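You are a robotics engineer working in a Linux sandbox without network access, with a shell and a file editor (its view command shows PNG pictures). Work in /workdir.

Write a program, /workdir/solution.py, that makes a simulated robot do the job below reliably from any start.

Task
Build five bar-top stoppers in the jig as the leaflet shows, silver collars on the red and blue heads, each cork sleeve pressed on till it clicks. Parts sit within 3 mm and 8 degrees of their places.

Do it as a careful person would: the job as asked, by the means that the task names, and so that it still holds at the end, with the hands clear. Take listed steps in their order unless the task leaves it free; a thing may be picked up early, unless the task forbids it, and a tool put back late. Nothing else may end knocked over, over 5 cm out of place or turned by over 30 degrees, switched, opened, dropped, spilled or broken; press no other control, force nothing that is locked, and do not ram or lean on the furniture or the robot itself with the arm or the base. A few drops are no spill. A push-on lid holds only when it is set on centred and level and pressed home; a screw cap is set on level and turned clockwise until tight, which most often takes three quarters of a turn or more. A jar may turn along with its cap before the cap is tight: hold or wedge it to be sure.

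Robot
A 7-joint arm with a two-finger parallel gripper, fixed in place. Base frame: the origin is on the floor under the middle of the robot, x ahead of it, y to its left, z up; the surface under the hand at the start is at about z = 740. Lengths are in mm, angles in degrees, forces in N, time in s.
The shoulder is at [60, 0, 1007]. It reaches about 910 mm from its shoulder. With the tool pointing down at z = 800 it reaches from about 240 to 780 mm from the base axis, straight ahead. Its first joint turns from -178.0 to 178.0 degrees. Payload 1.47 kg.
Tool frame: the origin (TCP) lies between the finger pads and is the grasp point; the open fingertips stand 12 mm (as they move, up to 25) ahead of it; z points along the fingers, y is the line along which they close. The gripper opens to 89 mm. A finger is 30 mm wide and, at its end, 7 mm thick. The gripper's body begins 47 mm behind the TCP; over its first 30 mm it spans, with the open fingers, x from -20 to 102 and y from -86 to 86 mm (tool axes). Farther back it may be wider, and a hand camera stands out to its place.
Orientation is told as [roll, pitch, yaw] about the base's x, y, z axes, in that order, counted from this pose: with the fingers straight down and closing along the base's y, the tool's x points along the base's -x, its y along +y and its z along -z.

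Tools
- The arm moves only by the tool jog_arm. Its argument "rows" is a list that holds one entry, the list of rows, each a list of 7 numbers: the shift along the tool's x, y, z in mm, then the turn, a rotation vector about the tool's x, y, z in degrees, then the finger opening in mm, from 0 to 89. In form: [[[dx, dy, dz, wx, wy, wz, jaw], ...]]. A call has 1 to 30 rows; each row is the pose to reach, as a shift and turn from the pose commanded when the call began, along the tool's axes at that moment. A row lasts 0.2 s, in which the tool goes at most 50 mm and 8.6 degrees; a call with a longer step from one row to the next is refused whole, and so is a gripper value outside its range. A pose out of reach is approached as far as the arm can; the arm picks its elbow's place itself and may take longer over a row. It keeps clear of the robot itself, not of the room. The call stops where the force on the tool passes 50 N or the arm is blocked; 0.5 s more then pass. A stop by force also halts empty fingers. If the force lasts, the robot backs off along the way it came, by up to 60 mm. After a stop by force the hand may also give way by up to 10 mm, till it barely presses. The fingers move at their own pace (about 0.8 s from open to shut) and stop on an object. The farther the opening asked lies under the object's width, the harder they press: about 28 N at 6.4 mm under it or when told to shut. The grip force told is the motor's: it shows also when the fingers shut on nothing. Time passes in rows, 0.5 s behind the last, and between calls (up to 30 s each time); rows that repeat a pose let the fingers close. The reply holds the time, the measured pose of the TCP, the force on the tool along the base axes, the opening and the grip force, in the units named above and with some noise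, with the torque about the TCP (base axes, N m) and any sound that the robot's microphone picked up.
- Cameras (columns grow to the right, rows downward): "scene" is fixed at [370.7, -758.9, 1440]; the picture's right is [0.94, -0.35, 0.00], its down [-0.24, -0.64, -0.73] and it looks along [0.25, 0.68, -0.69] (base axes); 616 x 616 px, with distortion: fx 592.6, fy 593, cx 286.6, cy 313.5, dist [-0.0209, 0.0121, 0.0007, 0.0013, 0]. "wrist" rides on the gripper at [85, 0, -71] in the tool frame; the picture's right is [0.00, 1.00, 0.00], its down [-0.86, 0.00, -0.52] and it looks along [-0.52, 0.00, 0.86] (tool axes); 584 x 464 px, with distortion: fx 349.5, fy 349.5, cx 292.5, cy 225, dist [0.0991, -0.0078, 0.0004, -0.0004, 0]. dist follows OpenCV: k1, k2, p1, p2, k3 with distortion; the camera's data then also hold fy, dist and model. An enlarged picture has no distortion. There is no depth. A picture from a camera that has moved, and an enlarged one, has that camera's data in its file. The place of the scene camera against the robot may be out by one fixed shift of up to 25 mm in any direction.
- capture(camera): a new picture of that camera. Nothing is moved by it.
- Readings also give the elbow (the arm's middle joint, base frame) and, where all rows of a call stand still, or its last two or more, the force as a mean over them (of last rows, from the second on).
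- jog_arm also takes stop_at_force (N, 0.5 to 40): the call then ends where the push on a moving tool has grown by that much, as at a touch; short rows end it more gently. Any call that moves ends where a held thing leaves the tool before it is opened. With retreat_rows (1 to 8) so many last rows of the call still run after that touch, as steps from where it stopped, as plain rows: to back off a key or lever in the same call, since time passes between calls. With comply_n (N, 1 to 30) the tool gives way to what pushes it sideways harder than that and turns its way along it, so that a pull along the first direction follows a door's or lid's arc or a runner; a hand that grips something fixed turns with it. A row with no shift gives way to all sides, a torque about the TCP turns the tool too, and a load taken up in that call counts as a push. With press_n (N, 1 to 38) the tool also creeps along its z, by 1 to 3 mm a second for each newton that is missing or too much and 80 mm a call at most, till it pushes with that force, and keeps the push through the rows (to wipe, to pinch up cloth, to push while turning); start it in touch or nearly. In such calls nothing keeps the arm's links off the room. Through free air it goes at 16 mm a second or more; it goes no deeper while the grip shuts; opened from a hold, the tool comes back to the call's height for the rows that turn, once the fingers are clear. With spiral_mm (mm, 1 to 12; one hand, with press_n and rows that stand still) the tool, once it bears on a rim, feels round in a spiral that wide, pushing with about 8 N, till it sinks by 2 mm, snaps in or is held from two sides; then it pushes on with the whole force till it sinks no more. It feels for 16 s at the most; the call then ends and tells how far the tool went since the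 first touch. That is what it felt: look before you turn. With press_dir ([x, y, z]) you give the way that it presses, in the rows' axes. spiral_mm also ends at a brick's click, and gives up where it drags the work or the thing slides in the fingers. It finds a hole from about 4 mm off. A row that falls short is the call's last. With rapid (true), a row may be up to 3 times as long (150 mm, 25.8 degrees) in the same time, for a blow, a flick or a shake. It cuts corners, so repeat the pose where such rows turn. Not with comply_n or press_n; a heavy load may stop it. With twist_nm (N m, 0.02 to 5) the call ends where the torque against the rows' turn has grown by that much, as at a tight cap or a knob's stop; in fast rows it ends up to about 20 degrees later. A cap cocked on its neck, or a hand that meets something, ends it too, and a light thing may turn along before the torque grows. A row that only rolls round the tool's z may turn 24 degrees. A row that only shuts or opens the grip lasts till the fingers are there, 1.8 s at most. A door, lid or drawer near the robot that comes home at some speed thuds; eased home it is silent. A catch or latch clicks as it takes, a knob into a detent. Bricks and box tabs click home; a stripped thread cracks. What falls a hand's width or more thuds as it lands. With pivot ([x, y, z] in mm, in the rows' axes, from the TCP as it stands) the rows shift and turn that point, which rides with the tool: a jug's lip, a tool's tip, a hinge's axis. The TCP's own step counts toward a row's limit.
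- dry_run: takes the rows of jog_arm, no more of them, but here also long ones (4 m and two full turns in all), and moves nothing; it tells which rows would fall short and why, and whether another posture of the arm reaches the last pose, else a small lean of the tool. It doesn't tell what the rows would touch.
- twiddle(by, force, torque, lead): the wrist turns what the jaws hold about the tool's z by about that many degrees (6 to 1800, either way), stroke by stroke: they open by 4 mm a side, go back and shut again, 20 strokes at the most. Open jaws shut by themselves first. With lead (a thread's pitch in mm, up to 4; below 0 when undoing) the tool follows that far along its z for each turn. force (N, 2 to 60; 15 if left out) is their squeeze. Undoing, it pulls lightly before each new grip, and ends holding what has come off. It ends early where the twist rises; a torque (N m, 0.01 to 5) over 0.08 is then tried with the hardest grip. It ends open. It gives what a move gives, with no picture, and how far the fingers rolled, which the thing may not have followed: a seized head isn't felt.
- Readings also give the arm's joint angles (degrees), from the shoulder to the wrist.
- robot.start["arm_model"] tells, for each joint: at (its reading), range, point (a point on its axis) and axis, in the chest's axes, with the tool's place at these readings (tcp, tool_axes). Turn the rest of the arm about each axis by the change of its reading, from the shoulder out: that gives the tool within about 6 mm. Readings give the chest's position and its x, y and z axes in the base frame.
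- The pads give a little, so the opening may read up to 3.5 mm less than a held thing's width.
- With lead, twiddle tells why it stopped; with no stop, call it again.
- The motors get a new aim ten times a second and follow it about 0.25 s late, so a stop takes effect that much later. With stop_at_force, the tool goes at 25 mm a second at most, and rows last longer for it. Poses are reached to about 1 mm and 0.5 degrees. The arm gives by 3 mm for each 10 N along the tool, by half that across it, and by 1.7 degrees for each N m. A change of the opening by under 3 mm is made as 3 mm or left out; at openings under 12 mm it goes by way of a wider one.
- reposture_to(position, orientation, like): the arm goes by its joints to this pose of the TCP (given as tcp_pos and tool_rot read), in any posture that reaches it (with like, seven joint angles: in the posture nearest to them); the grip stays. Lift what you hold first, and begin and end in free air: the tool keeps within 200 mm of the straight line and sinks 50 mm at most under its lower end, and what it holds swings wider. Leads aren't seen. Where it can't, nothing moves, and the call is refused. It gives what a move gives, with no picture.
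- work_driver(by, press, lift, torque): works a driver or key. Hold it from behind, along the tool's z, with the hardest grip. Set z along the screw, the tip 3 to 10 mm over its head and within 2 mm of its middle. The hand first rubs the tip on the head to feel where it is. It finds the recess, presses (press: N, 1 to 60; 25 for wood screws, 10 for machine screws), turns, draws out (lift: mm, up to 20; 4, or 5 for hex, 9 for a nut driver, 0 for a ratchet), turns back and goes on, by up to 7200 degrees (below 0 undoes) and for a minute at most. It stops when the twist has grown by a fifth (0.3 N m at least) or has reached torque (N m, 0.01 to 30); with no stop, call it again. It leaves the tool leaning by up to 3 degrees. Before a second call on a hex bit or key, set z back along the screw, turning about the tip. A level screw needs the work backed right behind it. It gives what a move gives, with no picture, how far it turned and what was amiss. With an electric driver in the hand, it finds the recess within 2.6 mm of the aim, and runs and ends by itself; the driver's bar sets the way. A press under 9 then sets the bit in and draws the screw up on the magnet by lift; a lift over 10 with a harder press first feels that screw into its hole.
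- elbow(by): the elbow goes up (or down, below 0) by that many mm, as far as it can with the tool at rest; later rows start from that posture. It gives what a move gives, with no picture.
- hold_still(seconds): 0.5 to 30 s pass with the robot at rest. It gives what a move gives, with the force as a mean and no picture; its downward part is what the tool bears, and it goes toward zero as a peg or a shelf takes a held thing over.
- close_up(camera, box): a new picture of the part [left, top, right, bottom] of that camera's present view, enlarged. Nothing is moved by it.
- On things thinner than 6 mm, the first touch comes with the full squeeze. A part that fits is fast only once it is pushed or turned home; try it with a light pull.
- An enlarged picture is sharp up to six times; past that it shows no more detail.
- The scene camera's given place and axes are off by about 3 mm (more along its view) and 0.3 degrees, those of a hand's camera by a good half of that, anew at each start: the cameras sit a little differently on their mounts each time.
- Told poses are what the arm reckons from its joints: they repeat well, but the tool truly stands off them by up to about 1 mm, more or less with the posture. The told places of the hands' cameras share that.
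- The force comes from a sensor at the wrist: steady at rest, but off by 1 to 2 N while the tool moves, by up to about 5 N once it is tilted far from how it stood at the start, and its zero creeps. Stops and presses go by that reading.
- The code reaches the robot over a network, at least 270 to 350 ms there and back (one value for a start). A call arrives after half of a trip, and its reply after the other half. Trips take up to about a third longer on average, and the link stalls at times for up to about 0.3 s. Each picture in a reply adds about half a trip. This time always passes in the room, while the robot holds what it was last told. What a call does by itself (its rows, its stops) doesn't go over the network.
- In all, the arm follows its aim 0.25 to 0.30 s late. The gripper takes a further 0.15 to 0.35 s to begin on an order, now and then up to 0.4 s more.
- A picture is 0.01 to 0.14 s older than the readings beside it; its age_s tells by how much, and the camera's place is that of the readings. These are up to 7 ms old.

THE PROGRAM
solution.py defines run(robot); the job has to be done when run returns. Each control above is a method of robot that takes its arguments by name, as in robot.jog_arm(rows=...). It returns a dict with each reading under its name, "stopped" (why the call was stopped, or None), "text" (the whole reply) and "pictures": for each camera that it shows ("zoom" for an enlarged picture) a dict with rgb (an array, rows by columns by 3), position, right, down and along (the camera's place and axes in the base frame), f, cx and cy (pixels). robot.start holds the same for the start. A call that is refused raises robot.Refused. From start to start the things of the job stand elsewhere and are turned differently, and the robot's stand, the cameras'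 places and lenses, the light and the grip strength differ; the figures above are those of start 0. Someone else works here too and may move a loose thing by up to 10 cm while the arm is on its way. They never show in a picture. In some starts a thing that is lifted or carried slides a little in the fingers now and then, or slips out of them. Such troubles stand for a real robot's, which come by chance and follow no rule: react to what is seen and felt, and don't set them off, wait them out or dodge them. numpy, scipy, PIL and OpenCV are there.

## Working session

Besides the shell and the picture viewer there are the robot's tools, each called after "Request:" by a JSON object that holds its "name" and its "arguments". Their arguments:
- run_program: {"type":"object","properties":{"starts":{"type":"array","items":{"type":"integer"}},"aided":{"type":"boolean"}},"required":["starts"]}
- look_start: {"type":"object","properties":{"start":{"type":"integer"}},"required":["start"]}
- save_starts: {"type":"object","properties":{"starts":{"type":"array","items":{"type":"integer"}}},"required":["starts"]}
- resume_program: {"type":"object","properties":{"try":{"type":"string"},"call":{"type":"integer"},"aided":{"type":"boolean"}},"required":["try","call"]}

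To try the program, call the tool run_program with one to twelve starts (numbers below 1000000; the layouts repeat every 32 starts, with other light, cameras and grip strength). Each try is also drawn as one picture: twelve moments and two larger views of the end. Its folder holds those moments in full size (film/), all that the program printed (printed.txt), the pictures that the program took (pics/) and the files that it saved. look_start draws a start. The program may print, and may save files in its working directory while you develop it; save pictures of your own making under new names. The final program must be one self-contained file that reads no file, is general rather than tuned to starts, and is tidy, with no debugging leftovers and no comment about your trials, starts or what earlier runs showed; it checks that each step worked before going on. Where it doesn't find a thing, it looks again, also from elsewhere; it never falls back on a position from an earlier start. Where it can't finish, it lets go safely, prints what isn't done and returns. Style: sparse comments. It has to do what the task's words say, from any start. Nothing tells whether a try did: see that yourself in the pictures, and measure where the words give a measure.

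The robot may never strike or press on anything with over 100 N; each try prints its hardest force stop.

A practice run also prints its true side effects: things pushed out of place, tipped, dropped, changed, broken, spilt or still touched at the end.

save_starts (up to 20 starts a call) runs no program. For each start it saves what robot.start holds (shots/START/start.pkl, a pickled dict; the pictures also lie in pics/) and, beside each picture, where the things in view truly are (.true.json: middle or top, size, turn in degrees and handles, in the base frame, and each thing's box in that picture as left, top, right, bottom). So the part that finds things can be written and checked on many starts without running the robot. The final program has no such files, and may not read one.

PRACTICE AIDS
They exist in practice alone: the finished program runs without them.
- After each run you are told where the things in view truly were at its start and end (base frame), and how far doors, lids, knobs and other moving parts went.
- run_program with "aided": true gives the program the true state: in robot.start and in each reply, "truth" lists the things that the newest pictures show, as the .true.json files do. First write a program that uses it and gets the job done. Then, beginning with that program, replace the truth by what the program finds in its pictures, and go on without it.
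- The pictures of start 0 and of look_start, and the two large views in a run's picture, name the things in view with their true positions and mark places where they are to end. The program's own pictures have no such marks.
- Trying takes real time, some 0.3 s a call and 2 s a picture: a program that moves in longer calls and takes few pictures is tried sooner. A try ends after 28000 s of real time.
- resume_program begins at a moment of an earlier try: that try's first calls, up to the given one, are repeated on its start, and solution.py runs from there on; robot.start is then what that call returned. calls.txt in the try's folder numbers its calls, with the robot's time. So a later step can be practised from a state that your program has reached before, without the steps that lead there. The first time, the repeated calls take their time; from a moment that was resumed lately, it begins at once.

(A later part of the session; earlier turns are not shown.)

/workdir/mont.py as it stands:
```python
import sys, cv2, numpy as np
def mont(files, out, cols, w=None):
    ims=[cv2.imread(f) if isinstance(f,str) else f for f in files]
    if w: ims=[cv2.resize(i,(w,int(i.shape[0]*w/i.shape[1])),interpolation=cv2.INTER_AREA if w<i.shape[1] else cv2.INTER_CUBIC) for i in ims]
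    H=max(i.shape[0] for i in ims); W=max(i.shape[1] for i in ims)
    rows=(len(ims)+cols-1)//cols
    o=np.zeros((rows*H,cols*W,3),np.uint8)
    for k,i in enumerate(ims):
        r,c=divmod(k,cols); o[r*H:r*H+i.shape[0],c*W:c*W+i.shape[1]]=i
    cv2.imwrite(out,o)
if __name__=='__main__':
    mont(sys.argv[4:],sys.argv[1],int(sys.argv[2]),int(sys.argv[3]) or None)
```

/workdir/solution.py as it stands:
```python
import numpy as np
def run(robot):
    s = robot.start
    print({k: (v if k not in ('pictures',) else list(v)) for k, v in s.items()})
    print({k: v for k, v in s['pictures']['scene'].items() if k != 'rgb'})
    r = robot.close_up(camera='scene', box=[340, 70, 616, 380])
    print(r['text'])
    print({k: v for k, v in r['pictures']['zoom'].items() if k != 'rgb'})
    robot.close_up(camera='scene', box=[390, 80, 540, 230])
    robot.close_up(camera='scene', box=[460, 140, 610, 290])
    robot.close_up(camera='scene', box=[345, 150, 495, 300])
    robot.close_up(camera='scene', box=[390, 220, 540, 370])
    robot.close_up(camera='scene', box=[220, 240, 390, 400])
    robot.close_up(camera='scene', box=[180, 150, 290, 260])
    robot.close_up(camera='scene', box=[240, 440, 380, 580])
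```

View /workdir/tmp/a.png

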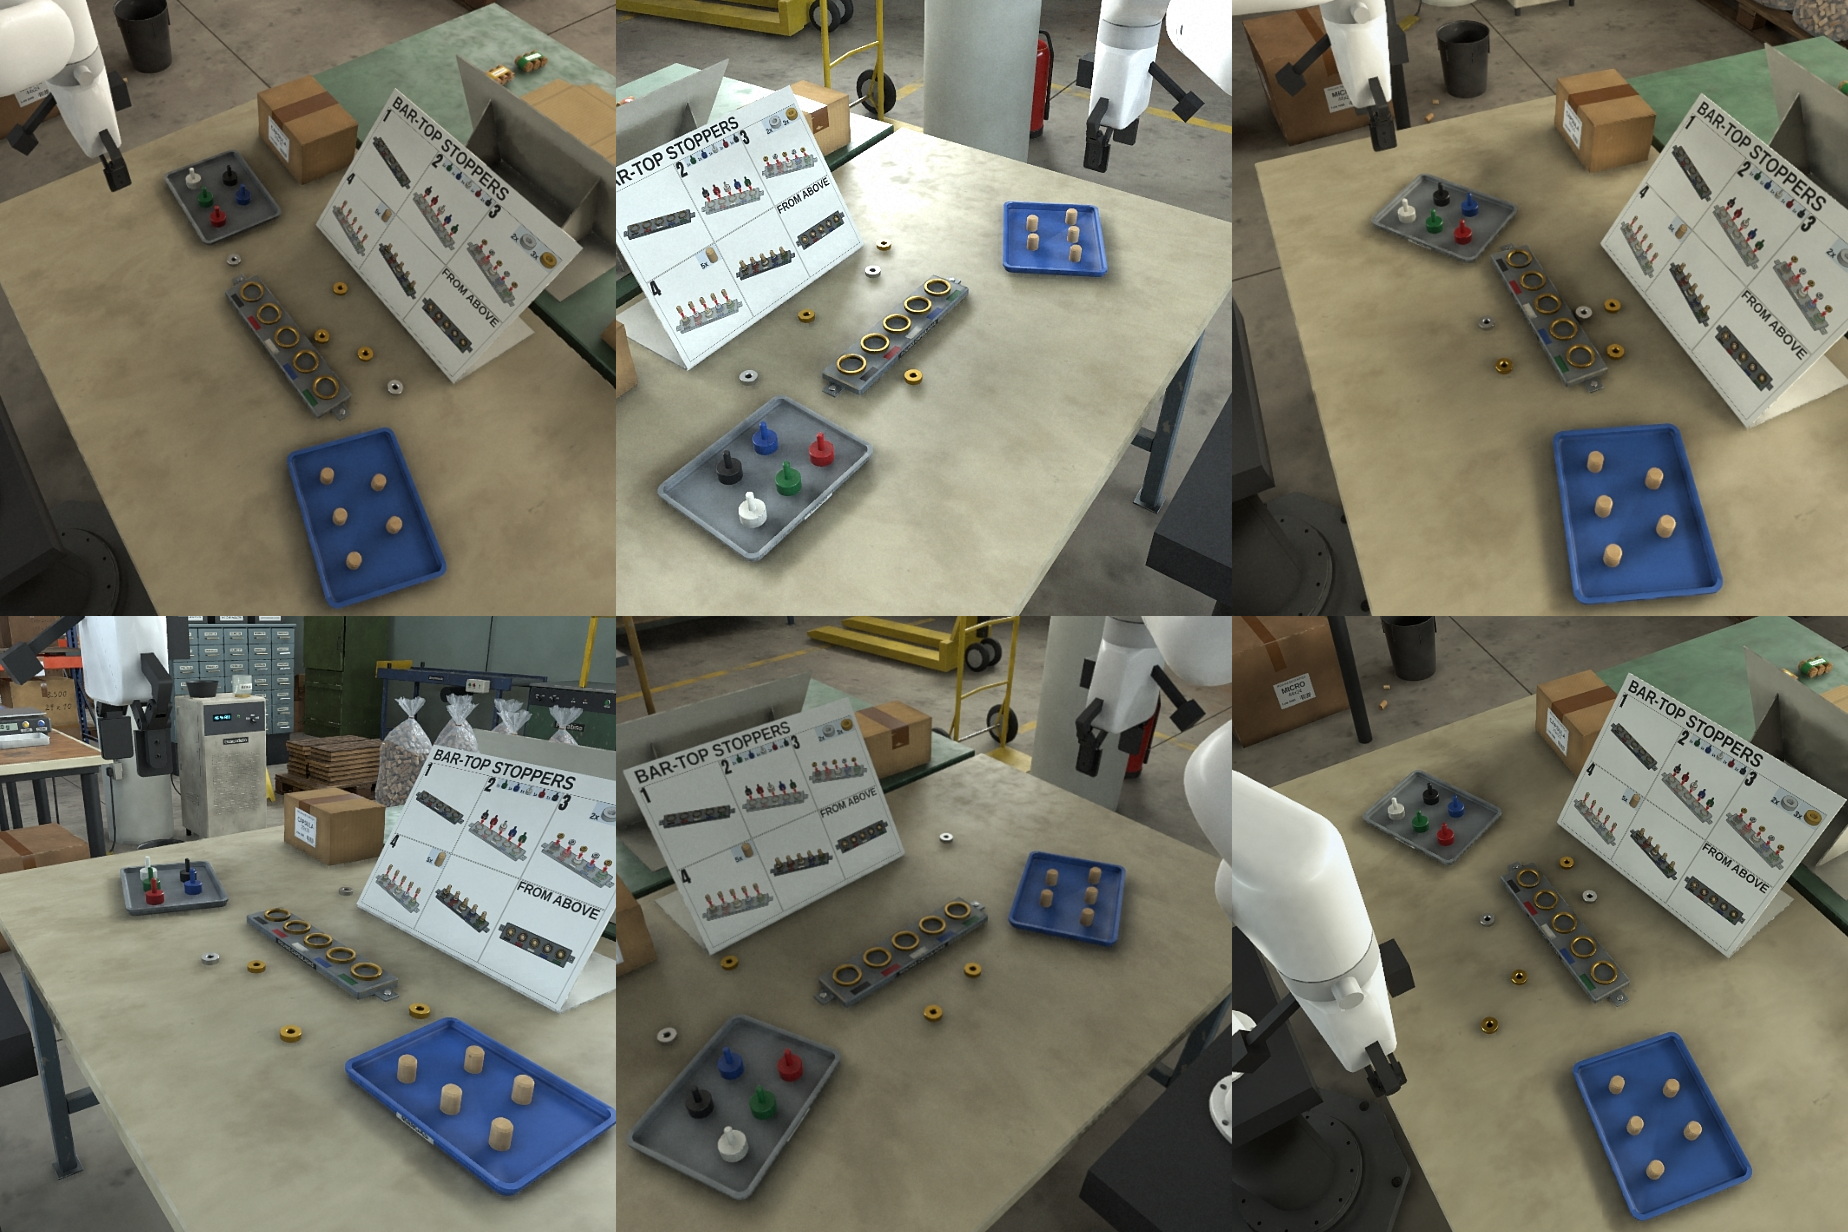

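View /workdir/tmp/b.png

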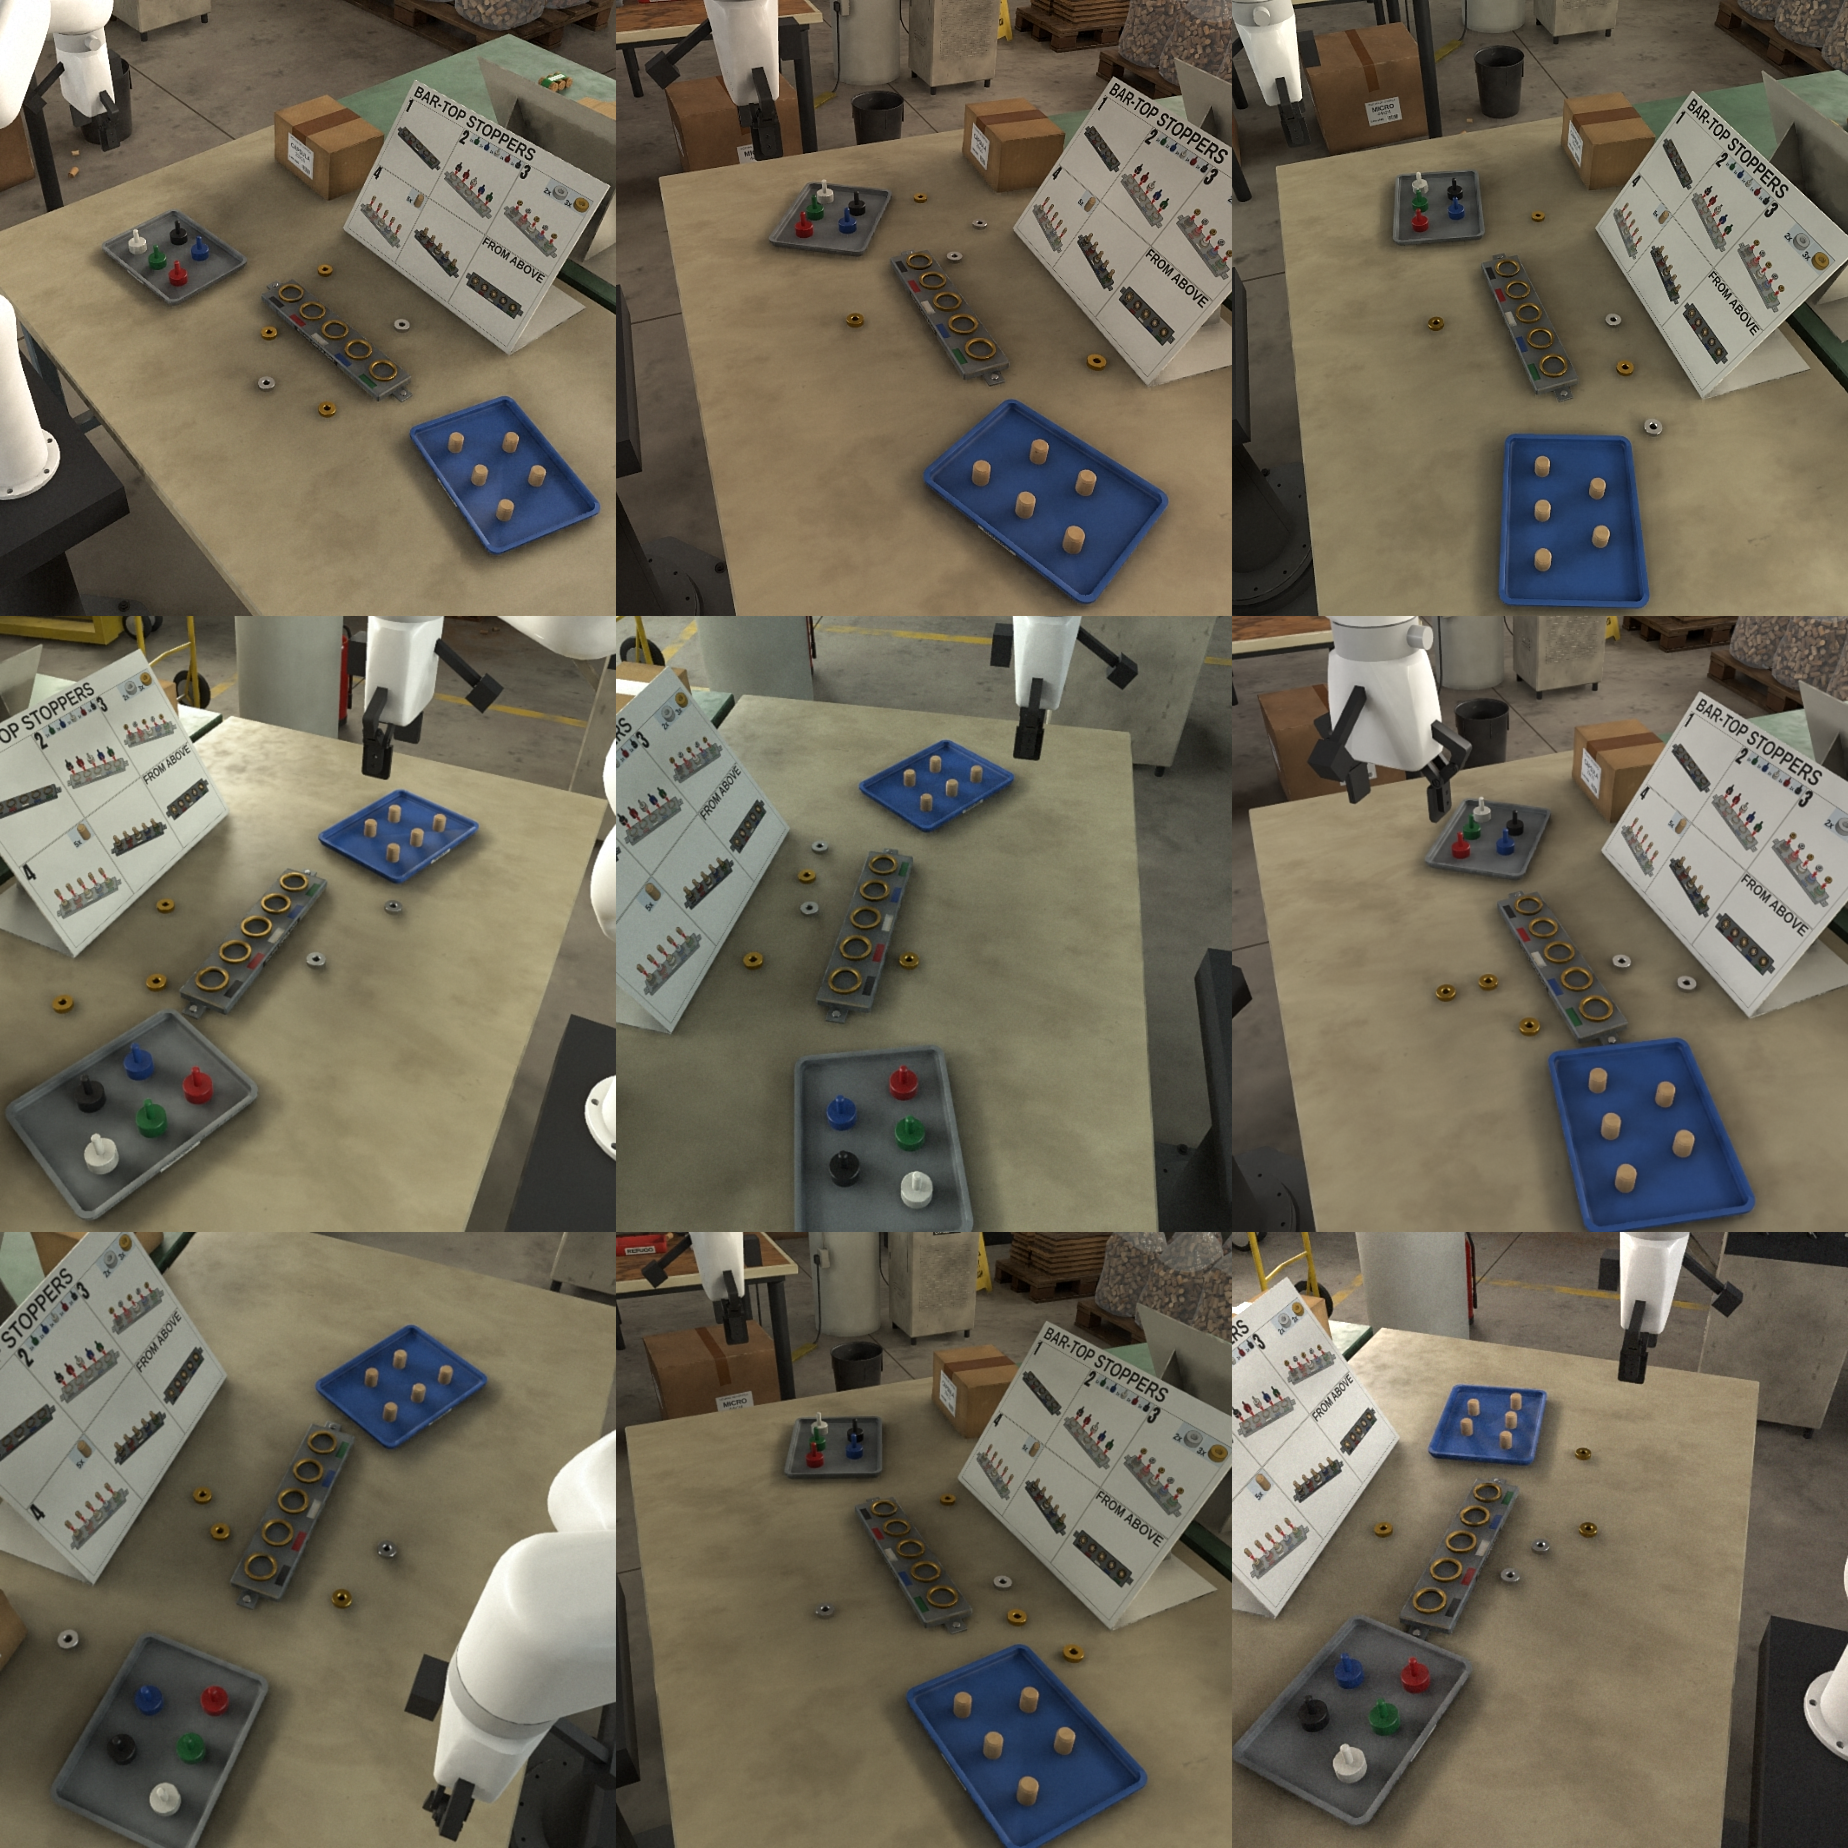

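View /workdir/tmp/c.png

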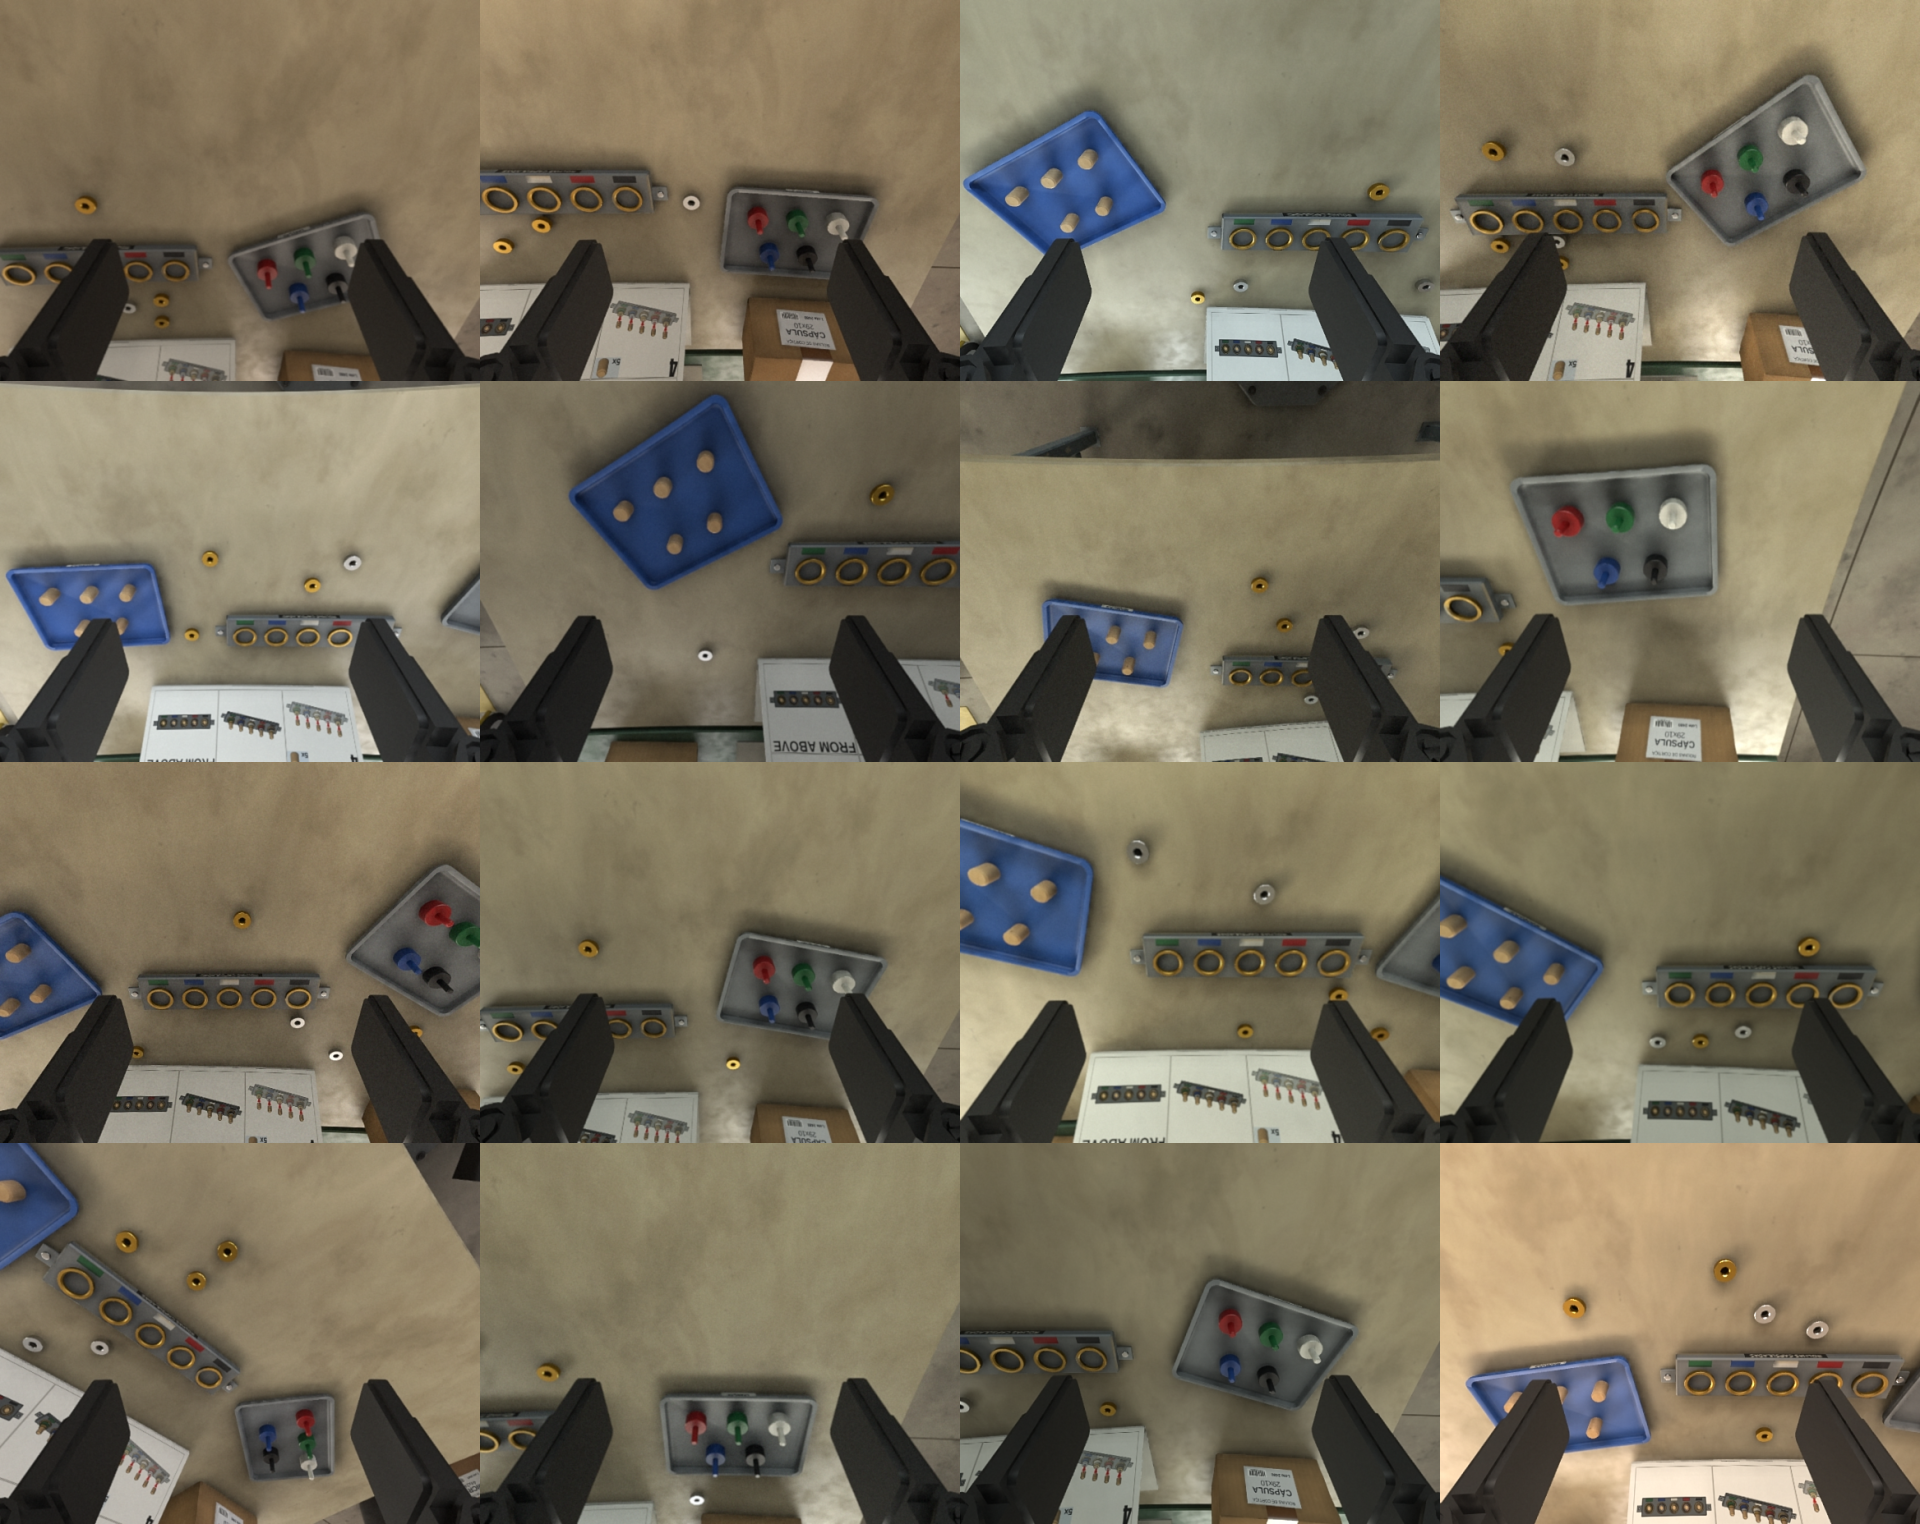

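```bash
cd /workdir; cat > lib0.py <<'EOF'
import pickle
import numpy as np, cv2
from scipy.spatial.transform import Rotation as Rot
R0 = np.diag([-1., 1., -1.])
def rot_of(r): return Rot.from_euler('xyz', r['tool_rot'], degrees=True).as_matrix() @ R0
def att(yaw, tilt=0.):
    # yaw: direction in which the camera stands out; tilt: fingers lean toward that side
    return Rot.from_euler('z', yaw + 180, degrees=True).as_matrix() @ Rot.from_euler('y', tilt, degrees=True).as_matrix() @ R0
def rpy(R): return Rot.from_matrix(R @ R0.T).as_euler('xyz', degrees=True).tolist()
class A:
    def __init__(s, robot):
        s.robot = robot; s.take(robot.start); s.sync(); s.jaw = 89.; s.log = []
    def take(s, r):
        s.r = r; s.p = np.array(r['tcp_pos']); s.R = rot_of(r); return r
    def sync(s): s.cp, s.cR = s.p.copy(), s.R.copy()
    def rows(s, p, R, jaw, step, n0=1):
        d = s.cR.T @ (p - s.cp); w = Rot.from_matrix(s.cR.T @ R).as_rotvec(degrees=True)
        n = int(max(n0, np.ceil(np.linalg.norm(d) / step), np.ceil(np.linalg.norm(w) / 8)))
        return [[*(d * k / n).tolist(), *(w * k / n).tolist(), float(jaw)] for k in range(1, n + 1)]
    def move(s, p=None, R=None, jaw=None, step=40, hold=1, show=True, **kw):
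        p = s.cp if p is None else np.array(p, float); R = s.cR if R is None else R
        s.jaw = s.jaw if jaw is None else jaw
        rows = s.rows(p, R, s.jaw, step); rows += [rows[-1]] * hold
        r = s.take(s.robot.jog_arm(rows=[rows], **kw))
        if show: print('move', np.round(p, 1), '->', r['tcp_pos'], 'angerr', np.round(Rot.from_matrix(s.R @ R.T).as_rotvec(degrees=True), 1), 'F', r['force'], 'op', r['opening'], r['grip_force'], 't', r['t'], r['stopped'], r.get('sound'), list(r['pictures']))
        if r['stopped']: s.sync()
        else: s.cp, s.cR = p, R
        return r
    def repost(s, p, R):
        az = np.degrees(np.arctan2(p[1], p[0] - 60))
        r = s.take(s.robot.reposture_to(position=list(map(float, p)), orientation=rpy(R), like=[az, 0, 0, 105, 0, 75, 0]))
        print(r['text']); s.cp, s.cR = np.array(p, float), R
    def keep(s, tag, pic):
        s.log.append(dict(tag=tag, pic=pic, p=s.p, R=s.R, r={k: v for k, v in s.r.items() if k != 'pictures'})); return pic
    def cap(s, cam='wrist', tag=''):
        r = s.robot.capture(camera=cam); return s.keep(tag, r['pictures'][cam])
    def zoom(s, cam, ref, P, rad, tag=''):
        d = np.array(P) - ref['position']; z = d @ ref['along']
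        x, y = d @ ref['right'] / z, d @ ref['down'] / z
        k = 1 + ref['dist'][0] * (x * x + y * y)
        u, v, h = ref['cx'] + ref['f'] * x * k, ref['cy'] + ref['f'] * y * k, ref['f'] * rad / z
        H, W = ref['rgb'].shape[:2]
        r = s.robot.close_up(camera=cam, box=[int(max(0, u - h)), int(max(0, v - h)), int(min(W, u + h)), int(min(H, v + h))])
        return s.keep(tag, r['pictures']['zoom'])
    def save(s): pickle.dump(s.log, open('log.pkl', 'wb'))
EOF
cat lib0.py - > solution.py <<'EOF'
def run(robot):
    a = A(robot); sc = robot.start['pictures']['scene']
    a.repost([480, 0, 1000], att(0))
    r = a.move([480, -250, 900], att(-20)); print(r['text']); print(r.keys())
    a.zoom('scene', sc, a.p + [0, 0, 30], 130, 'hand')
    a.zoom('scene', sc, a.p, 50, 'hand')
    a.move(R=att(70), jaw=25, hold=4)
    a.zoom('scene', sc, a.p + [0, 0, 30], 130, 'hand')
    a.zoom('scene', sc, a.p, 50, 'hand')
    a.cap('wrist', 'j25')
    a.move([450, -200, 800], att(0))
    for jaw in (89, 60, 45, 35, 25, 15, 0):
        a.move([450, -200, 772], jaw=jaw, hold=5)
        r = a.move([450, -200, 745], step=2, hold=0, stop_at_force=3)
        if jaw == 89: print(r['text'])
        r = a.take(robot.hold_still(seconds=0.5)); print('   rest', r['tcp_pos'], r['force'])
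        a.move(a.p + [0, 0, 10])
    for t in (10, 20, 30):
        a.move([450, -200, 790], att(0, t), jaw=25, hold=3)
        a.move([450, -200, 775])
        r = a.move([450, -200, 750], step=2, hold=0, stop_at_force=3)
        r = a.take(robot.hold_still(seconds=0.5)); print('   rest', r['tcp_pos'], r['force'])
        a.move(a.p + [0, 0, 10])
    a.move([500, -50, 950], att(0), jaw=89)
    a.move([600, -50, 950], att(0, 20)); a.cap('wrist', 'over')
    print(robot.dry_run(rows=[[[*(a.cR.T @ ([800, 0, 765] - a.cp)).tolist(), *Rot.from_matrix(a.cR.T @ att(0)).as_rotvec(degrees=True).tolist(), 89]]]))
    a.save()
EOF
```

```text
(no output)
```

Request:
{"name": "run_program", "arguments": {"starts": [0], "aided": true}}

```text
start 0: the program ran to its end; ended at 99 s after 56 calls; force stops 0; side effects: none; picture: runs/003_start0/film.png
truly, at the start (base frame, mm): stopper head middle [667.0, 296.0, 766.0], turned -67.0 degrees; stopper collar middle [517.0, -76.0, 744.0], turned -47.0 degrees; stopper head middle [638.0, 181.0, 766.0], turned -67.0 degrees; stopper collar middle [762.0, -116.0, 744.0], turned 36.0 degrees; stopper head middle [589.0, 295.0, 766.0], turned -67.0 degrees; stopper collar middle [781.0, -7.0, 744.0], turned 73.0 degrees; stopper head middle [692.0, 237.0, 766.0], turned -67.0 degrees; stopper collar middle [737.0, -59.0, 744.0], turned 133.0 degrees; stopper head middle [613.0, 238.0, 766.0], turned -67.0 degrees; stopper collar middle [721.0, 0.0, 744.0], turned -89.0 degrees; cork sleeve middle [489.0, -371.0, 756.0], turned -77.0 degrees; cork sleeve middle [502.0, -432.0, 756.0], turned -77.0 degrees; cork sleeve middle [516.0, -492.0, 756.0], turned -77.0 degrees; cork sleeve middle [565.0, -385.0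, 756.0], turned -77.0 degrees; cork sleeve middle [580.0, -447.0, 756.0], turned -77.0 degrees; head tray middle [646.0, 252.0, 747.0], turned -67.0 degrees
truly, at the end (base frame, mm): stopper head middle [667.0, 296.0, 766.0], turned -67.0 degrees; stopper collar middle [517.0, -76.0, 744.0], turned -47.0 degrees; stopper head middle [638.0, 181.0, 766.0], turned -67.0 degrees; stopper collar middle [762.0, -116.0, 744.0], turned 36.0 degrees; stopper head middle [589.0, 295.0, 766.0], turned -67.0 degrees; stopper collar middle [781.0, -7.0, 744.0], turned 73.0 degrees; stopper collar middle [737.0, -59.0, 744.0], turned 133.0 degrees; stopper head middle [613.0, 238.0, 766.0], turned -67.0 degrees; stopper collar middle [721.0, 0.0, 744.0], turned -89.0 degrees; cork sleeve middle [489.0, -371.0, 756.0], turned -77.0 degrees; cork sleeve middle [502.0, -432.0, 756.0], turned -77.0 degrees; cork sleeve middle [516.0, -492.0, 756.0], turned -77.0 degrees; cork sleeve middle [565.0, -385.0, 756.0], turned -77.0 degrees; cork sleeve middle [580.0, -447.0, 756.0], turned -77.0 degrees; leaflet middle [935.0, -81.0, 873.0], turned -89.0 degrees; head tray middle [646.0, 252.0, 747.0], turned -67.0 degrees
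ow 1 (row 1: the arm is stretched; short by 15.0 mm and 1.0 degrees; no clear posture reaches the last pose from here; it does with the tool turned by [21.0, -21.0, 0.0] degrees about the base axes)', 'truth': [{'name': 'stopper head', 'centre': [667.0, 296.0, 766.0], 'size': [32.0, 32.0, 44.0], 'yaw': -67.0, 'tilt': 0, 'foot_top_z': [744.0, 788.0]}, {'name': 'stopper collar', 'centre': [517.0, -76.0, 744.0], 'size': [26.0, 26.0, 8.0], 'yaw': -47.0, 'tilt': 0, 'foot_top_z': [740.0, 748.0]}, {'name': 'stopper head', 'centre': [638.0, 181.0, 766.0], 'size': [32.0, 32.0, 44.0], 'yaw': -67.0, 'tilt': 0, 'foot_top_z': [744.0, 788.0]}, {'name': 'stopper collar', 'centre': [762.0, -116.0, 744.0], 'size': [26.0, 26.0, 8.0], 'yaw': 36.0, 'tilt': 0, 'foot_top_z': [740.0, 748.0]}, {'name': 'stopper head', 'centre': [589.0, 295.0, 766.0], 'size': [32.0, 32.0, 44.0], 'yaw': -67.0, 'tilt': 0, 'foot_top_z': [744.0, 788.0]}, {'name': 'stopper collar', 'centre': [781.0, -7.0, 744.0], 'size': [26.0, 26.0, 8.0], 'yaw': 73.0, 'tilt': 0, 'foot_top_z': [740.0, 748.0]}, {'name': 'stopper head', 'centre': [692.0, 237.0, 766.0], 'size': [32.0, 32.0, 44.0], 'yaw': -67.0, 'tilt': 0, 'foot_top_z': [744.0, 788.0]}, {'name': 'stopper collar', 'centre': [737.0, -59.0, 744.0], 'size': [26.0, 26.0, 8.0], 'yaw': 133.0, 'tilt': 0, 'foot_top_z': [740.0, 748.0]}, {'name': 'stopper head', 'centre': [613.0, 238.0, 766.0], 'size': [32.0, 32.0, 44.0], 'yaw': -67.0, 'tilt': 0, 'foot_top_z': [744.0, 788.0]}, {'name': 'stopper collar', 'centre': [721.0, 0.0, 744.0], 'size': [26.0, 26.0, 8.0], 'yaw': -89.0, 'tilt': 0, 'foot_top_z': [740.0, 748.0]}, {'name': 'cork sleeve', 'centre': [489.0, -371.0, 756.0], 'size': [20.0, 20.0, 25.0], 'yaw': -77.0, 'tilt': 0, 'foot_top_z': [744.0, 769.0]}, {'name': 'cork sleeve', 'centre':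 [502.0, -432.0, 756.0], 'size': [20.0, 20.0, 25.0], 'yaw': -77.0, 'tilt': 0, 'foot_top_z': [744.0, 769.0]}, {'name': 'cork sleeve', 'centre': [516.0, -492.0, 756.0], 'size': [20.0, 20.0, 25.0], 'yaw': -77.0, 'tilt': 0, 'foot_top_z': [744.0, 769.0]}, {'name': 'cork sleeve', 'centre': [565.0, -385.0, 756.0], 'size': [20.0, 20.0, 25.0], 'yaw': -77.0, 'tilt': 0, 'foot_top_z': [744.0, 769.0]}, {'name': 'cork sleeve', 'centre': [580.0, -447.0, 756.0], 'size': [20.0, 20.0, 25.0], 'yaw': -77.0, 'tilt': 0, 'foot_top_z': [744.0, 769.0]}, {'name': 'leaflet', 'centre': [935.0, -81.0, 873.0], 'size': [420.0, 193.0, 265.0], 'yaw': -89.0, 'tilt': 0, 'foot_top_z': [740.0, 1005.0]}], 'pictures': {}}
```

```bash
cd /workdir; cut -c1-330 runs/003_start0/printed.txt; ls runs/003_start0 runs/003_start0/pics | head -40; python3 mont.py tmp/a.png 3 0 runs/003_start0/pics/*zoom.png runs/003_start0/pics/0{0[1-9],[1-9]*}_wrist.png
```

```text
t: 3.7
tcp_pos: [480.0, -0.2, 1000.1]
tool_rot: [-0.1, 0.1, -179.9]
force: [0.3, 0.2, 0.4]
wrist_torque: [-0.03, 0.04, 0.0]
opening: 89.0
grip_force: 0.2
joint angles: [0.3, -10.6, -0.3, 122.9, 0.1, 67.7, -0.2]
elbow: [58.0, 0.1, 1305.1]
chest position: [0.1, -0.1, 1007.2]
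chest axes: [[1.0, 0.0, 0.0], [0.0, 1.0, 0.0], [0.0, 0.0, 1.0]]
move [ 480. -250.  900.] -> [479.8, -250.6, 900.4] angerr [ 0.2  0.2 -0.1] F [-0.1, -0.2, -0.1] op 89.0 0.1 t 6.4 None None []
t: 6.4
tcp_pos: [479.8, -250.6, 900.4]
tool_rot: [-0.1, -0.2, 159.9]
force: [-0.1, -0.2, -0.1]
wrist_torque: [0.03, -0.02, 0.0]
opening: 89.0
grip_force: 0.1
joint angles: [-15.0, 8.4, -16.4, 118.6, 3.0, 53.6, -13.0]
elbow: [144.8, -38.0, 1290.1]
joints allow a turn about the tool's z of: [190.0, -160.0]
chest position: [0.1, -0.1, 1007.2]
chest axes: [[1.0, 0.0, 0.0], [0.0, 1.0, 0.0], [0.0, 0.0, 1.0]]
dict_keys(['stopped', 'text', 't', 'tcp_pos', 'tool_rot', 'force', 'wrist_torque', 'opening', 'grip_force', 'joint angles', 'elbow', "joints allow a turn about the tool's z of", 'chest position', 'chest axes', 'truth', 'pictures'])
move [ 480. -250.  900.] -> [480.3, -249.5, 900.2] angerr [-0.2  0.1 -0.1] F [0.2, 0.2, 0.1] op 25.3 0.0 t 11.7 None None []
move [ 450. -200.  800.] -> [449.9, -200.1, 799.9] angerr [-0.1  0.1 -0.1] F [0.3, 0.0, 0.5] op 25.3 0.1 t 16.5 None None []
move [ 450. -200.  772.] -> [449.6, -199.8, 771.9] angerr [-0.1  0.   0. ] F [0.5, 0.1, -0.1] op 89.0 0.1 t 18.6 None None []
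move [ 450. -200.  745.] -> [449.6, -200.6, 752.1] angerr [0. 0. 0.] F [0.3, -0.2, 0.5] op 89.0 0.1 t 22.1 stopped in row 12: the force on the tool changed by as much as was asked; the commanded pose now lies on the row's line, as far along as the tool got None []
t: 22.1
tcp_pos: [449.6, -200.6, 752.1]
tool_rot: [0.0, 0.0, -180.0]
force: [0.3, -0.2, 0.5]
wrist_torque: [0.04, 0.03, -0.01]
opening: 89.0
grip_force: 0.1
joint angles: [-14.7, 18.2, -11.8, 135.5, 7.9, 27.0, -33.0]
elbow: [193.1, -46.1, 1268.9]
joints allow a turn about the tool's z of: [250.0, -190.0]
chest position: [0.1, -0.1, 1007.2]
chest axes: [[1.0, 0.0, 0.0], [0.0, 1.0, 0.0], [0.0, 0.0, 1.0]]
stopped in row 12: the force on the tool changed by as much as was asked; the commanded pose now lies on the row's line, as far along as the tool got
   rest [449.6, -200.6, 752.1] [0.3, -0.1, 0.5]
move [ 449.6 -200.6  762.1] -> [449.8, -200.4, 762.2] angerr [-0.1 -0.  -0. ] F [0.1, -0.1, 0.1] op 89.0 0.0 t 24.8 None None []
move [ 450. -200.  772.] -> [450.0, -199.2, 771.9] angerr [-0.1 -0.  -0. ] F [0.5, 0.0, 0.0] op 59.5 0.1 t 27.0 None None []
move [ 450. -200.  745.] -> [450.2, -199.5, 760.7] angerr [-0.1 -0.  -0. ] F [0.3, -0.1, 0.6] op 59.5 0.4 t 29.7 stopped in row 8: the force on the tool changed by as much as was asked; the commanded pose now lies on the row's line, as far along as the tool got None []
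   rest [450.0, -199.4, 760.7] [0.0, 0.0, 0.7]
move [ 450.  -199.4  770.7] -> [449.9, -199.2, 771.1] angerr [0. 0. 0.] F [0.3, -0.1, -0.1] op 59.5 0.1 t 32.6 None None []
move [ 450. -200.  772.] -> [450.0, -199.4, 772.0] angerr [0. 0. 0.] F [0.2, 0.0, -0.1] op 44.8 0.1 t 34.7 None None []
move [ 450. -200.  745.] -> [450.0, -200.2, 763.4] angerr [0. 0. 0.] F [-0.2, -0.5, 1.0] op 44.8 0.2 t 37.0 stopped in row 7: the force on the tool changed by as much as was asked; the commanded pose now lies on the row's line, as far along as the tool got None []
   rest [450.0, -200.1, 763.4] [0.1, -0.4, 0.6]
move [ 450.  -200.1  773.4] -> [450.0, -199.8, 773.1] angerr [0. 0. 0.] F [0.2, -0.3, 0.4] op 44.8 0.0 t 39.9 None None []
move [ 450. -200.  772.] -> [449.7, -200.2, 772.2] angerr [0. 0. 0.] F [0.4, -0.2, 0.2] op 34.9 0.1 t 42.0 None None []
move [ 450. -200.  745.] -> [450.0, -200.0, 764.4] angerr [0. 0. 0.] F [0.3, 0.2, 0.6] op 34.9 0.1 t 44.2 stopped in row 6: the force on the tool changed by as much as was asked; the commanded pose now lies on the row's line, as far along as the tool got None []
   rest [449.9, -200.0, 764.4] [0.4, 0.2, 0.4]
move [ 449.9 -200.   774.4] -> [449.5, -199.4, 774.5] angerr [0. 0. 0.] F [0.3, 0.0, 0.5] op 34.9 0.0 t 46.9 None None []
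move [ 450. -200.  772.] -> [449.8, -199.7, 772.2] angerr [0. 0. 0.] F [0.4, 0.0, 0.8] op 25.0 0.0 t 49.1 None None []
move [ 450. -200.  745.] -> [449.4, -199.8, 764.8] angerr [0. 0. 0.] F [0.3, 0.0, 0.7] op 25.0 0.4 t 51.1 stopped in row 6: the force on the tool changed by as much as was asked; the commanded pose now lies on the row's line, as far along as the tool got None []
   rest [449.4, -199.8, 764.8] [0.3, -0.1, 0.5]
move [ 449.4 -199.8  774.8] -> [449.8, -199.8, 774.7] angerr [0. 0. 0.] F [0.1, 0.0, 0.4] op 25.0 0.0 t 53.9 None None []
move [ 450. -200.  772.] -> [450.9, -200.2, 772.2] angerr [0. 0. 0.] F [0.2, 0.1, 0.4] op 14.7 0.1 t 56.1 None None []
move [ 450. -200.  745.] -> [450.5, -200.4, 765.0] angerr [0. 0. 0.] F [0.5, 0.0, 1.1] op 14.7 0.2 t 58.2 stopped in row 6: the force on the tool changed by as much as was asked; the commanded pose now lies on the row's line, as far along as the tool got None []
   rest [450.5, -200.3, 765.0] [0.4, 0.1, 0.8]
move [ 450.5 -200.3  775. ] -> [450.4, -199.7, 774.9] angerr [0. 0. 0.] F [0.2, 0.2, 0.2] op 14.7 0.1 t 61.0 None None []
move [ 450. -200.  772.] -> [450.5, -199.8, 771.7] angerr [0. 0. 0.] F [0.3, 0.0, 0.6] op 0.0 22.8 t 63.2 None None []
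move [ 450. -200.  745.] -> [449.9, -199.8, 764.3] angerr [0. 0. 0.] F [0.5, 0.3, 1.0] op 0.0 22.7 t 65.4 stopped in row 6: the force on the tool changed by as much as was asked; the commanded pose now lies on the row's line, as far along as the tool got None []
   rest [450.0, -199.8, 764.3] [0.4, -0.1, 0.4]
move [ 450.  -199.8  774.3] -> [450.2, -200.0, 773.9] angerr [0. 0. 0.] F [0.2, 0.0, -0.1] op 0.0 22.9 t 68.4 None None []
move [ 450. -200.  790.] -> [450.2, -200.0, 789.7] angerr [-0.   0.2  0.1] F [0.6, 0.2, 0.4] op 25.0 0.1 t 70.4 None None []
move [ 450. -200.  775.] -> [450.5, -199.5, 774.8] angerr [-0.   0.2  0.1] F [0.3, 0.2, 0.8] op 25.0 0.0 t 71.8 None None []
move [ 450. -200.  750.] -> [450.5, -199.3, 767.0] angerr [-0.   0.2  0.1] F [0.7, -0.1, 0.9] op 25.0 0.1 t 74.1 stopped in row 6: the force on the tool changed by as much as was asked; the commanded pose now lies on the row's line, as far along as the tool got None []
   rest [450.5, -199.2, 767.1] [0.6, -0.1, 0.9]
move [ 450.5 -199.2  777.1] -> [449.4, -199.0, 777.1] angerr [0. 0. 0.] F [0.6, 0.1, 0.6] op 25.0 0.3 t 76.8 None None []
move [ 450. -200.  790.] -> [450.2, -200.5, 789.9] angerr [ 0.  -0.   0.2] F [0.6, 0.0, 0.8] op 25.0 0.1 t 78.8 None None []
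move [ 450. -200.  775.] -> [449.3, -200.7, 775.2] angerr [-0.  -0.   0.1] F [0.5, 0.3, 0.7] op 25.0 0.0 t 80.1 None None []
move [ 450. -200.  750.] -> [449.5, -200.3, 768.5] angerr [0.1 0.1 0.1] F [0.7, -0.1, 1.3] op 25.0 0.0 t 82.2 stopped in row 5: the force on the tool changed by as much as was asked; the commanded pose now lies on the row's line, as far along as the tool got None []
   rest [449.6, -200.2, 768.5] [0.7, -0.3, 1.2]
move [ 449.6 -200.2  778.5] -> [449.6, -200.3, 778.2] angerr [-0.1 -0.1 -0. ] F [0.8, 0.0, 0.8] op 25.0 0.1 t 84.9 None None []
move [ 450. -200.  790.] -> [449.7, -199.7, 790.0] angerr [ 0.1 -0.4 -0.1] F [0.8, 0.0, 1.4] op 25.0 0.0 t 86.8 None None []
move [ 450. -200.  775.] -> [450.0, -199.8, 775.0] angerr [ 0.1 -0.4 -0.1] F [0.7, 0.2, 1.2] op 25.0 0.0 t 88.3 None None []
move [ 450. -200.  750.] -> [450.3, -200.2, 769.1] angerr [ 0.1 -0.4 -0.1] F [0.6, 0.2, 2.0] op 25.0 0.0 t 90.3 stopped in row 5: the force on the tool changed by as much as was asked; the commanded pose now lies on the row's line, as far along as the tool got None []
   rest [450.5, -200.2, 769.1] [0.9, 0.1, 1.6]
move [ 450.5 -200.2  779.1] -> [450.6, -200.0, 778.9] angerr [0. 0. 0.] F [1.1, 0.0, 1.0] op 25.0 0.1 t 93.2 None None []
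move [500. -50. 950.] -> [500.4, -50.0, 949.7] angerr [-0.2 -0.   0.1] F [0.6, -0.3, 0.3] op 88.3 0.1 t 95.8 None None []
move [600. -50. 950.] -> [600.3, -49.6, 949.5] angerr [-0.   0.3  0. ] F [0.9, 0.2, 0.9] op 88.3 0.0 t 97.5 None None []
{'stopped': None, 'text': 'would fall short: row 1 (row 1: the arm is stretched; short by 15.0 mm and 1.0 degrees; no clear posture reaches the last pose from here; it does with the tool turned by [21.0, -21.0, 0.0] degrees about the base axes)', 'would fall short': 'row 1 (row 1: the arm is stretched; short by 15.0 mm and 1.0 d
runs/003_start0:
calls.txt
film
film.png
log.pkl
pics
printed.txt
solution.py

runs/003_start0/pics:
000_scene.json
000_scene.png
000_wrist.json
000_wrist.png
004_zoom.json
004_zoom.png
005_zoom.json
005_zoom.png
008_zoom.json
008_zoom.png
009_zoom.json
009_zoom.png
010_wrist.json
010_wrist.png
070_wrist.json
070_wrist.png
[ WARN:0@0.044] global loadsave.cpp:275 findDecoder imread_('runs/003_start0/pics/00[1-9]_wrist.png'): can't open/read file: check file path/integrity
Traceback (most recent call last):
  File "/workdir/mont.py", line 12, in <module>
    mont(sys.argv[4:],sys.argv[1],int(sys.argv[2]),int(sys.argv[3]) or None)
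    ~~~~^^^^^^^^^^^^^^^^^^^^^^^^^^^^^^^^^^^^^^^^^^^^^^^^^^^^^^^^^^^^^^^^^^^^
  File "/workdir/mont.py", line 5, in mont
    H=max(i.shape[0] for i in ims); W=max(i.shape[1] for i in ims)
  File "/workdir/mont.py", line 5, in <genexpr>
    H=max(i.shape[0] for i in ims); W=max(i.shape[1] for i in ims)
          ^^^^^^^
AttributeError: 'NoneType' object has no attribute 'shape'
```

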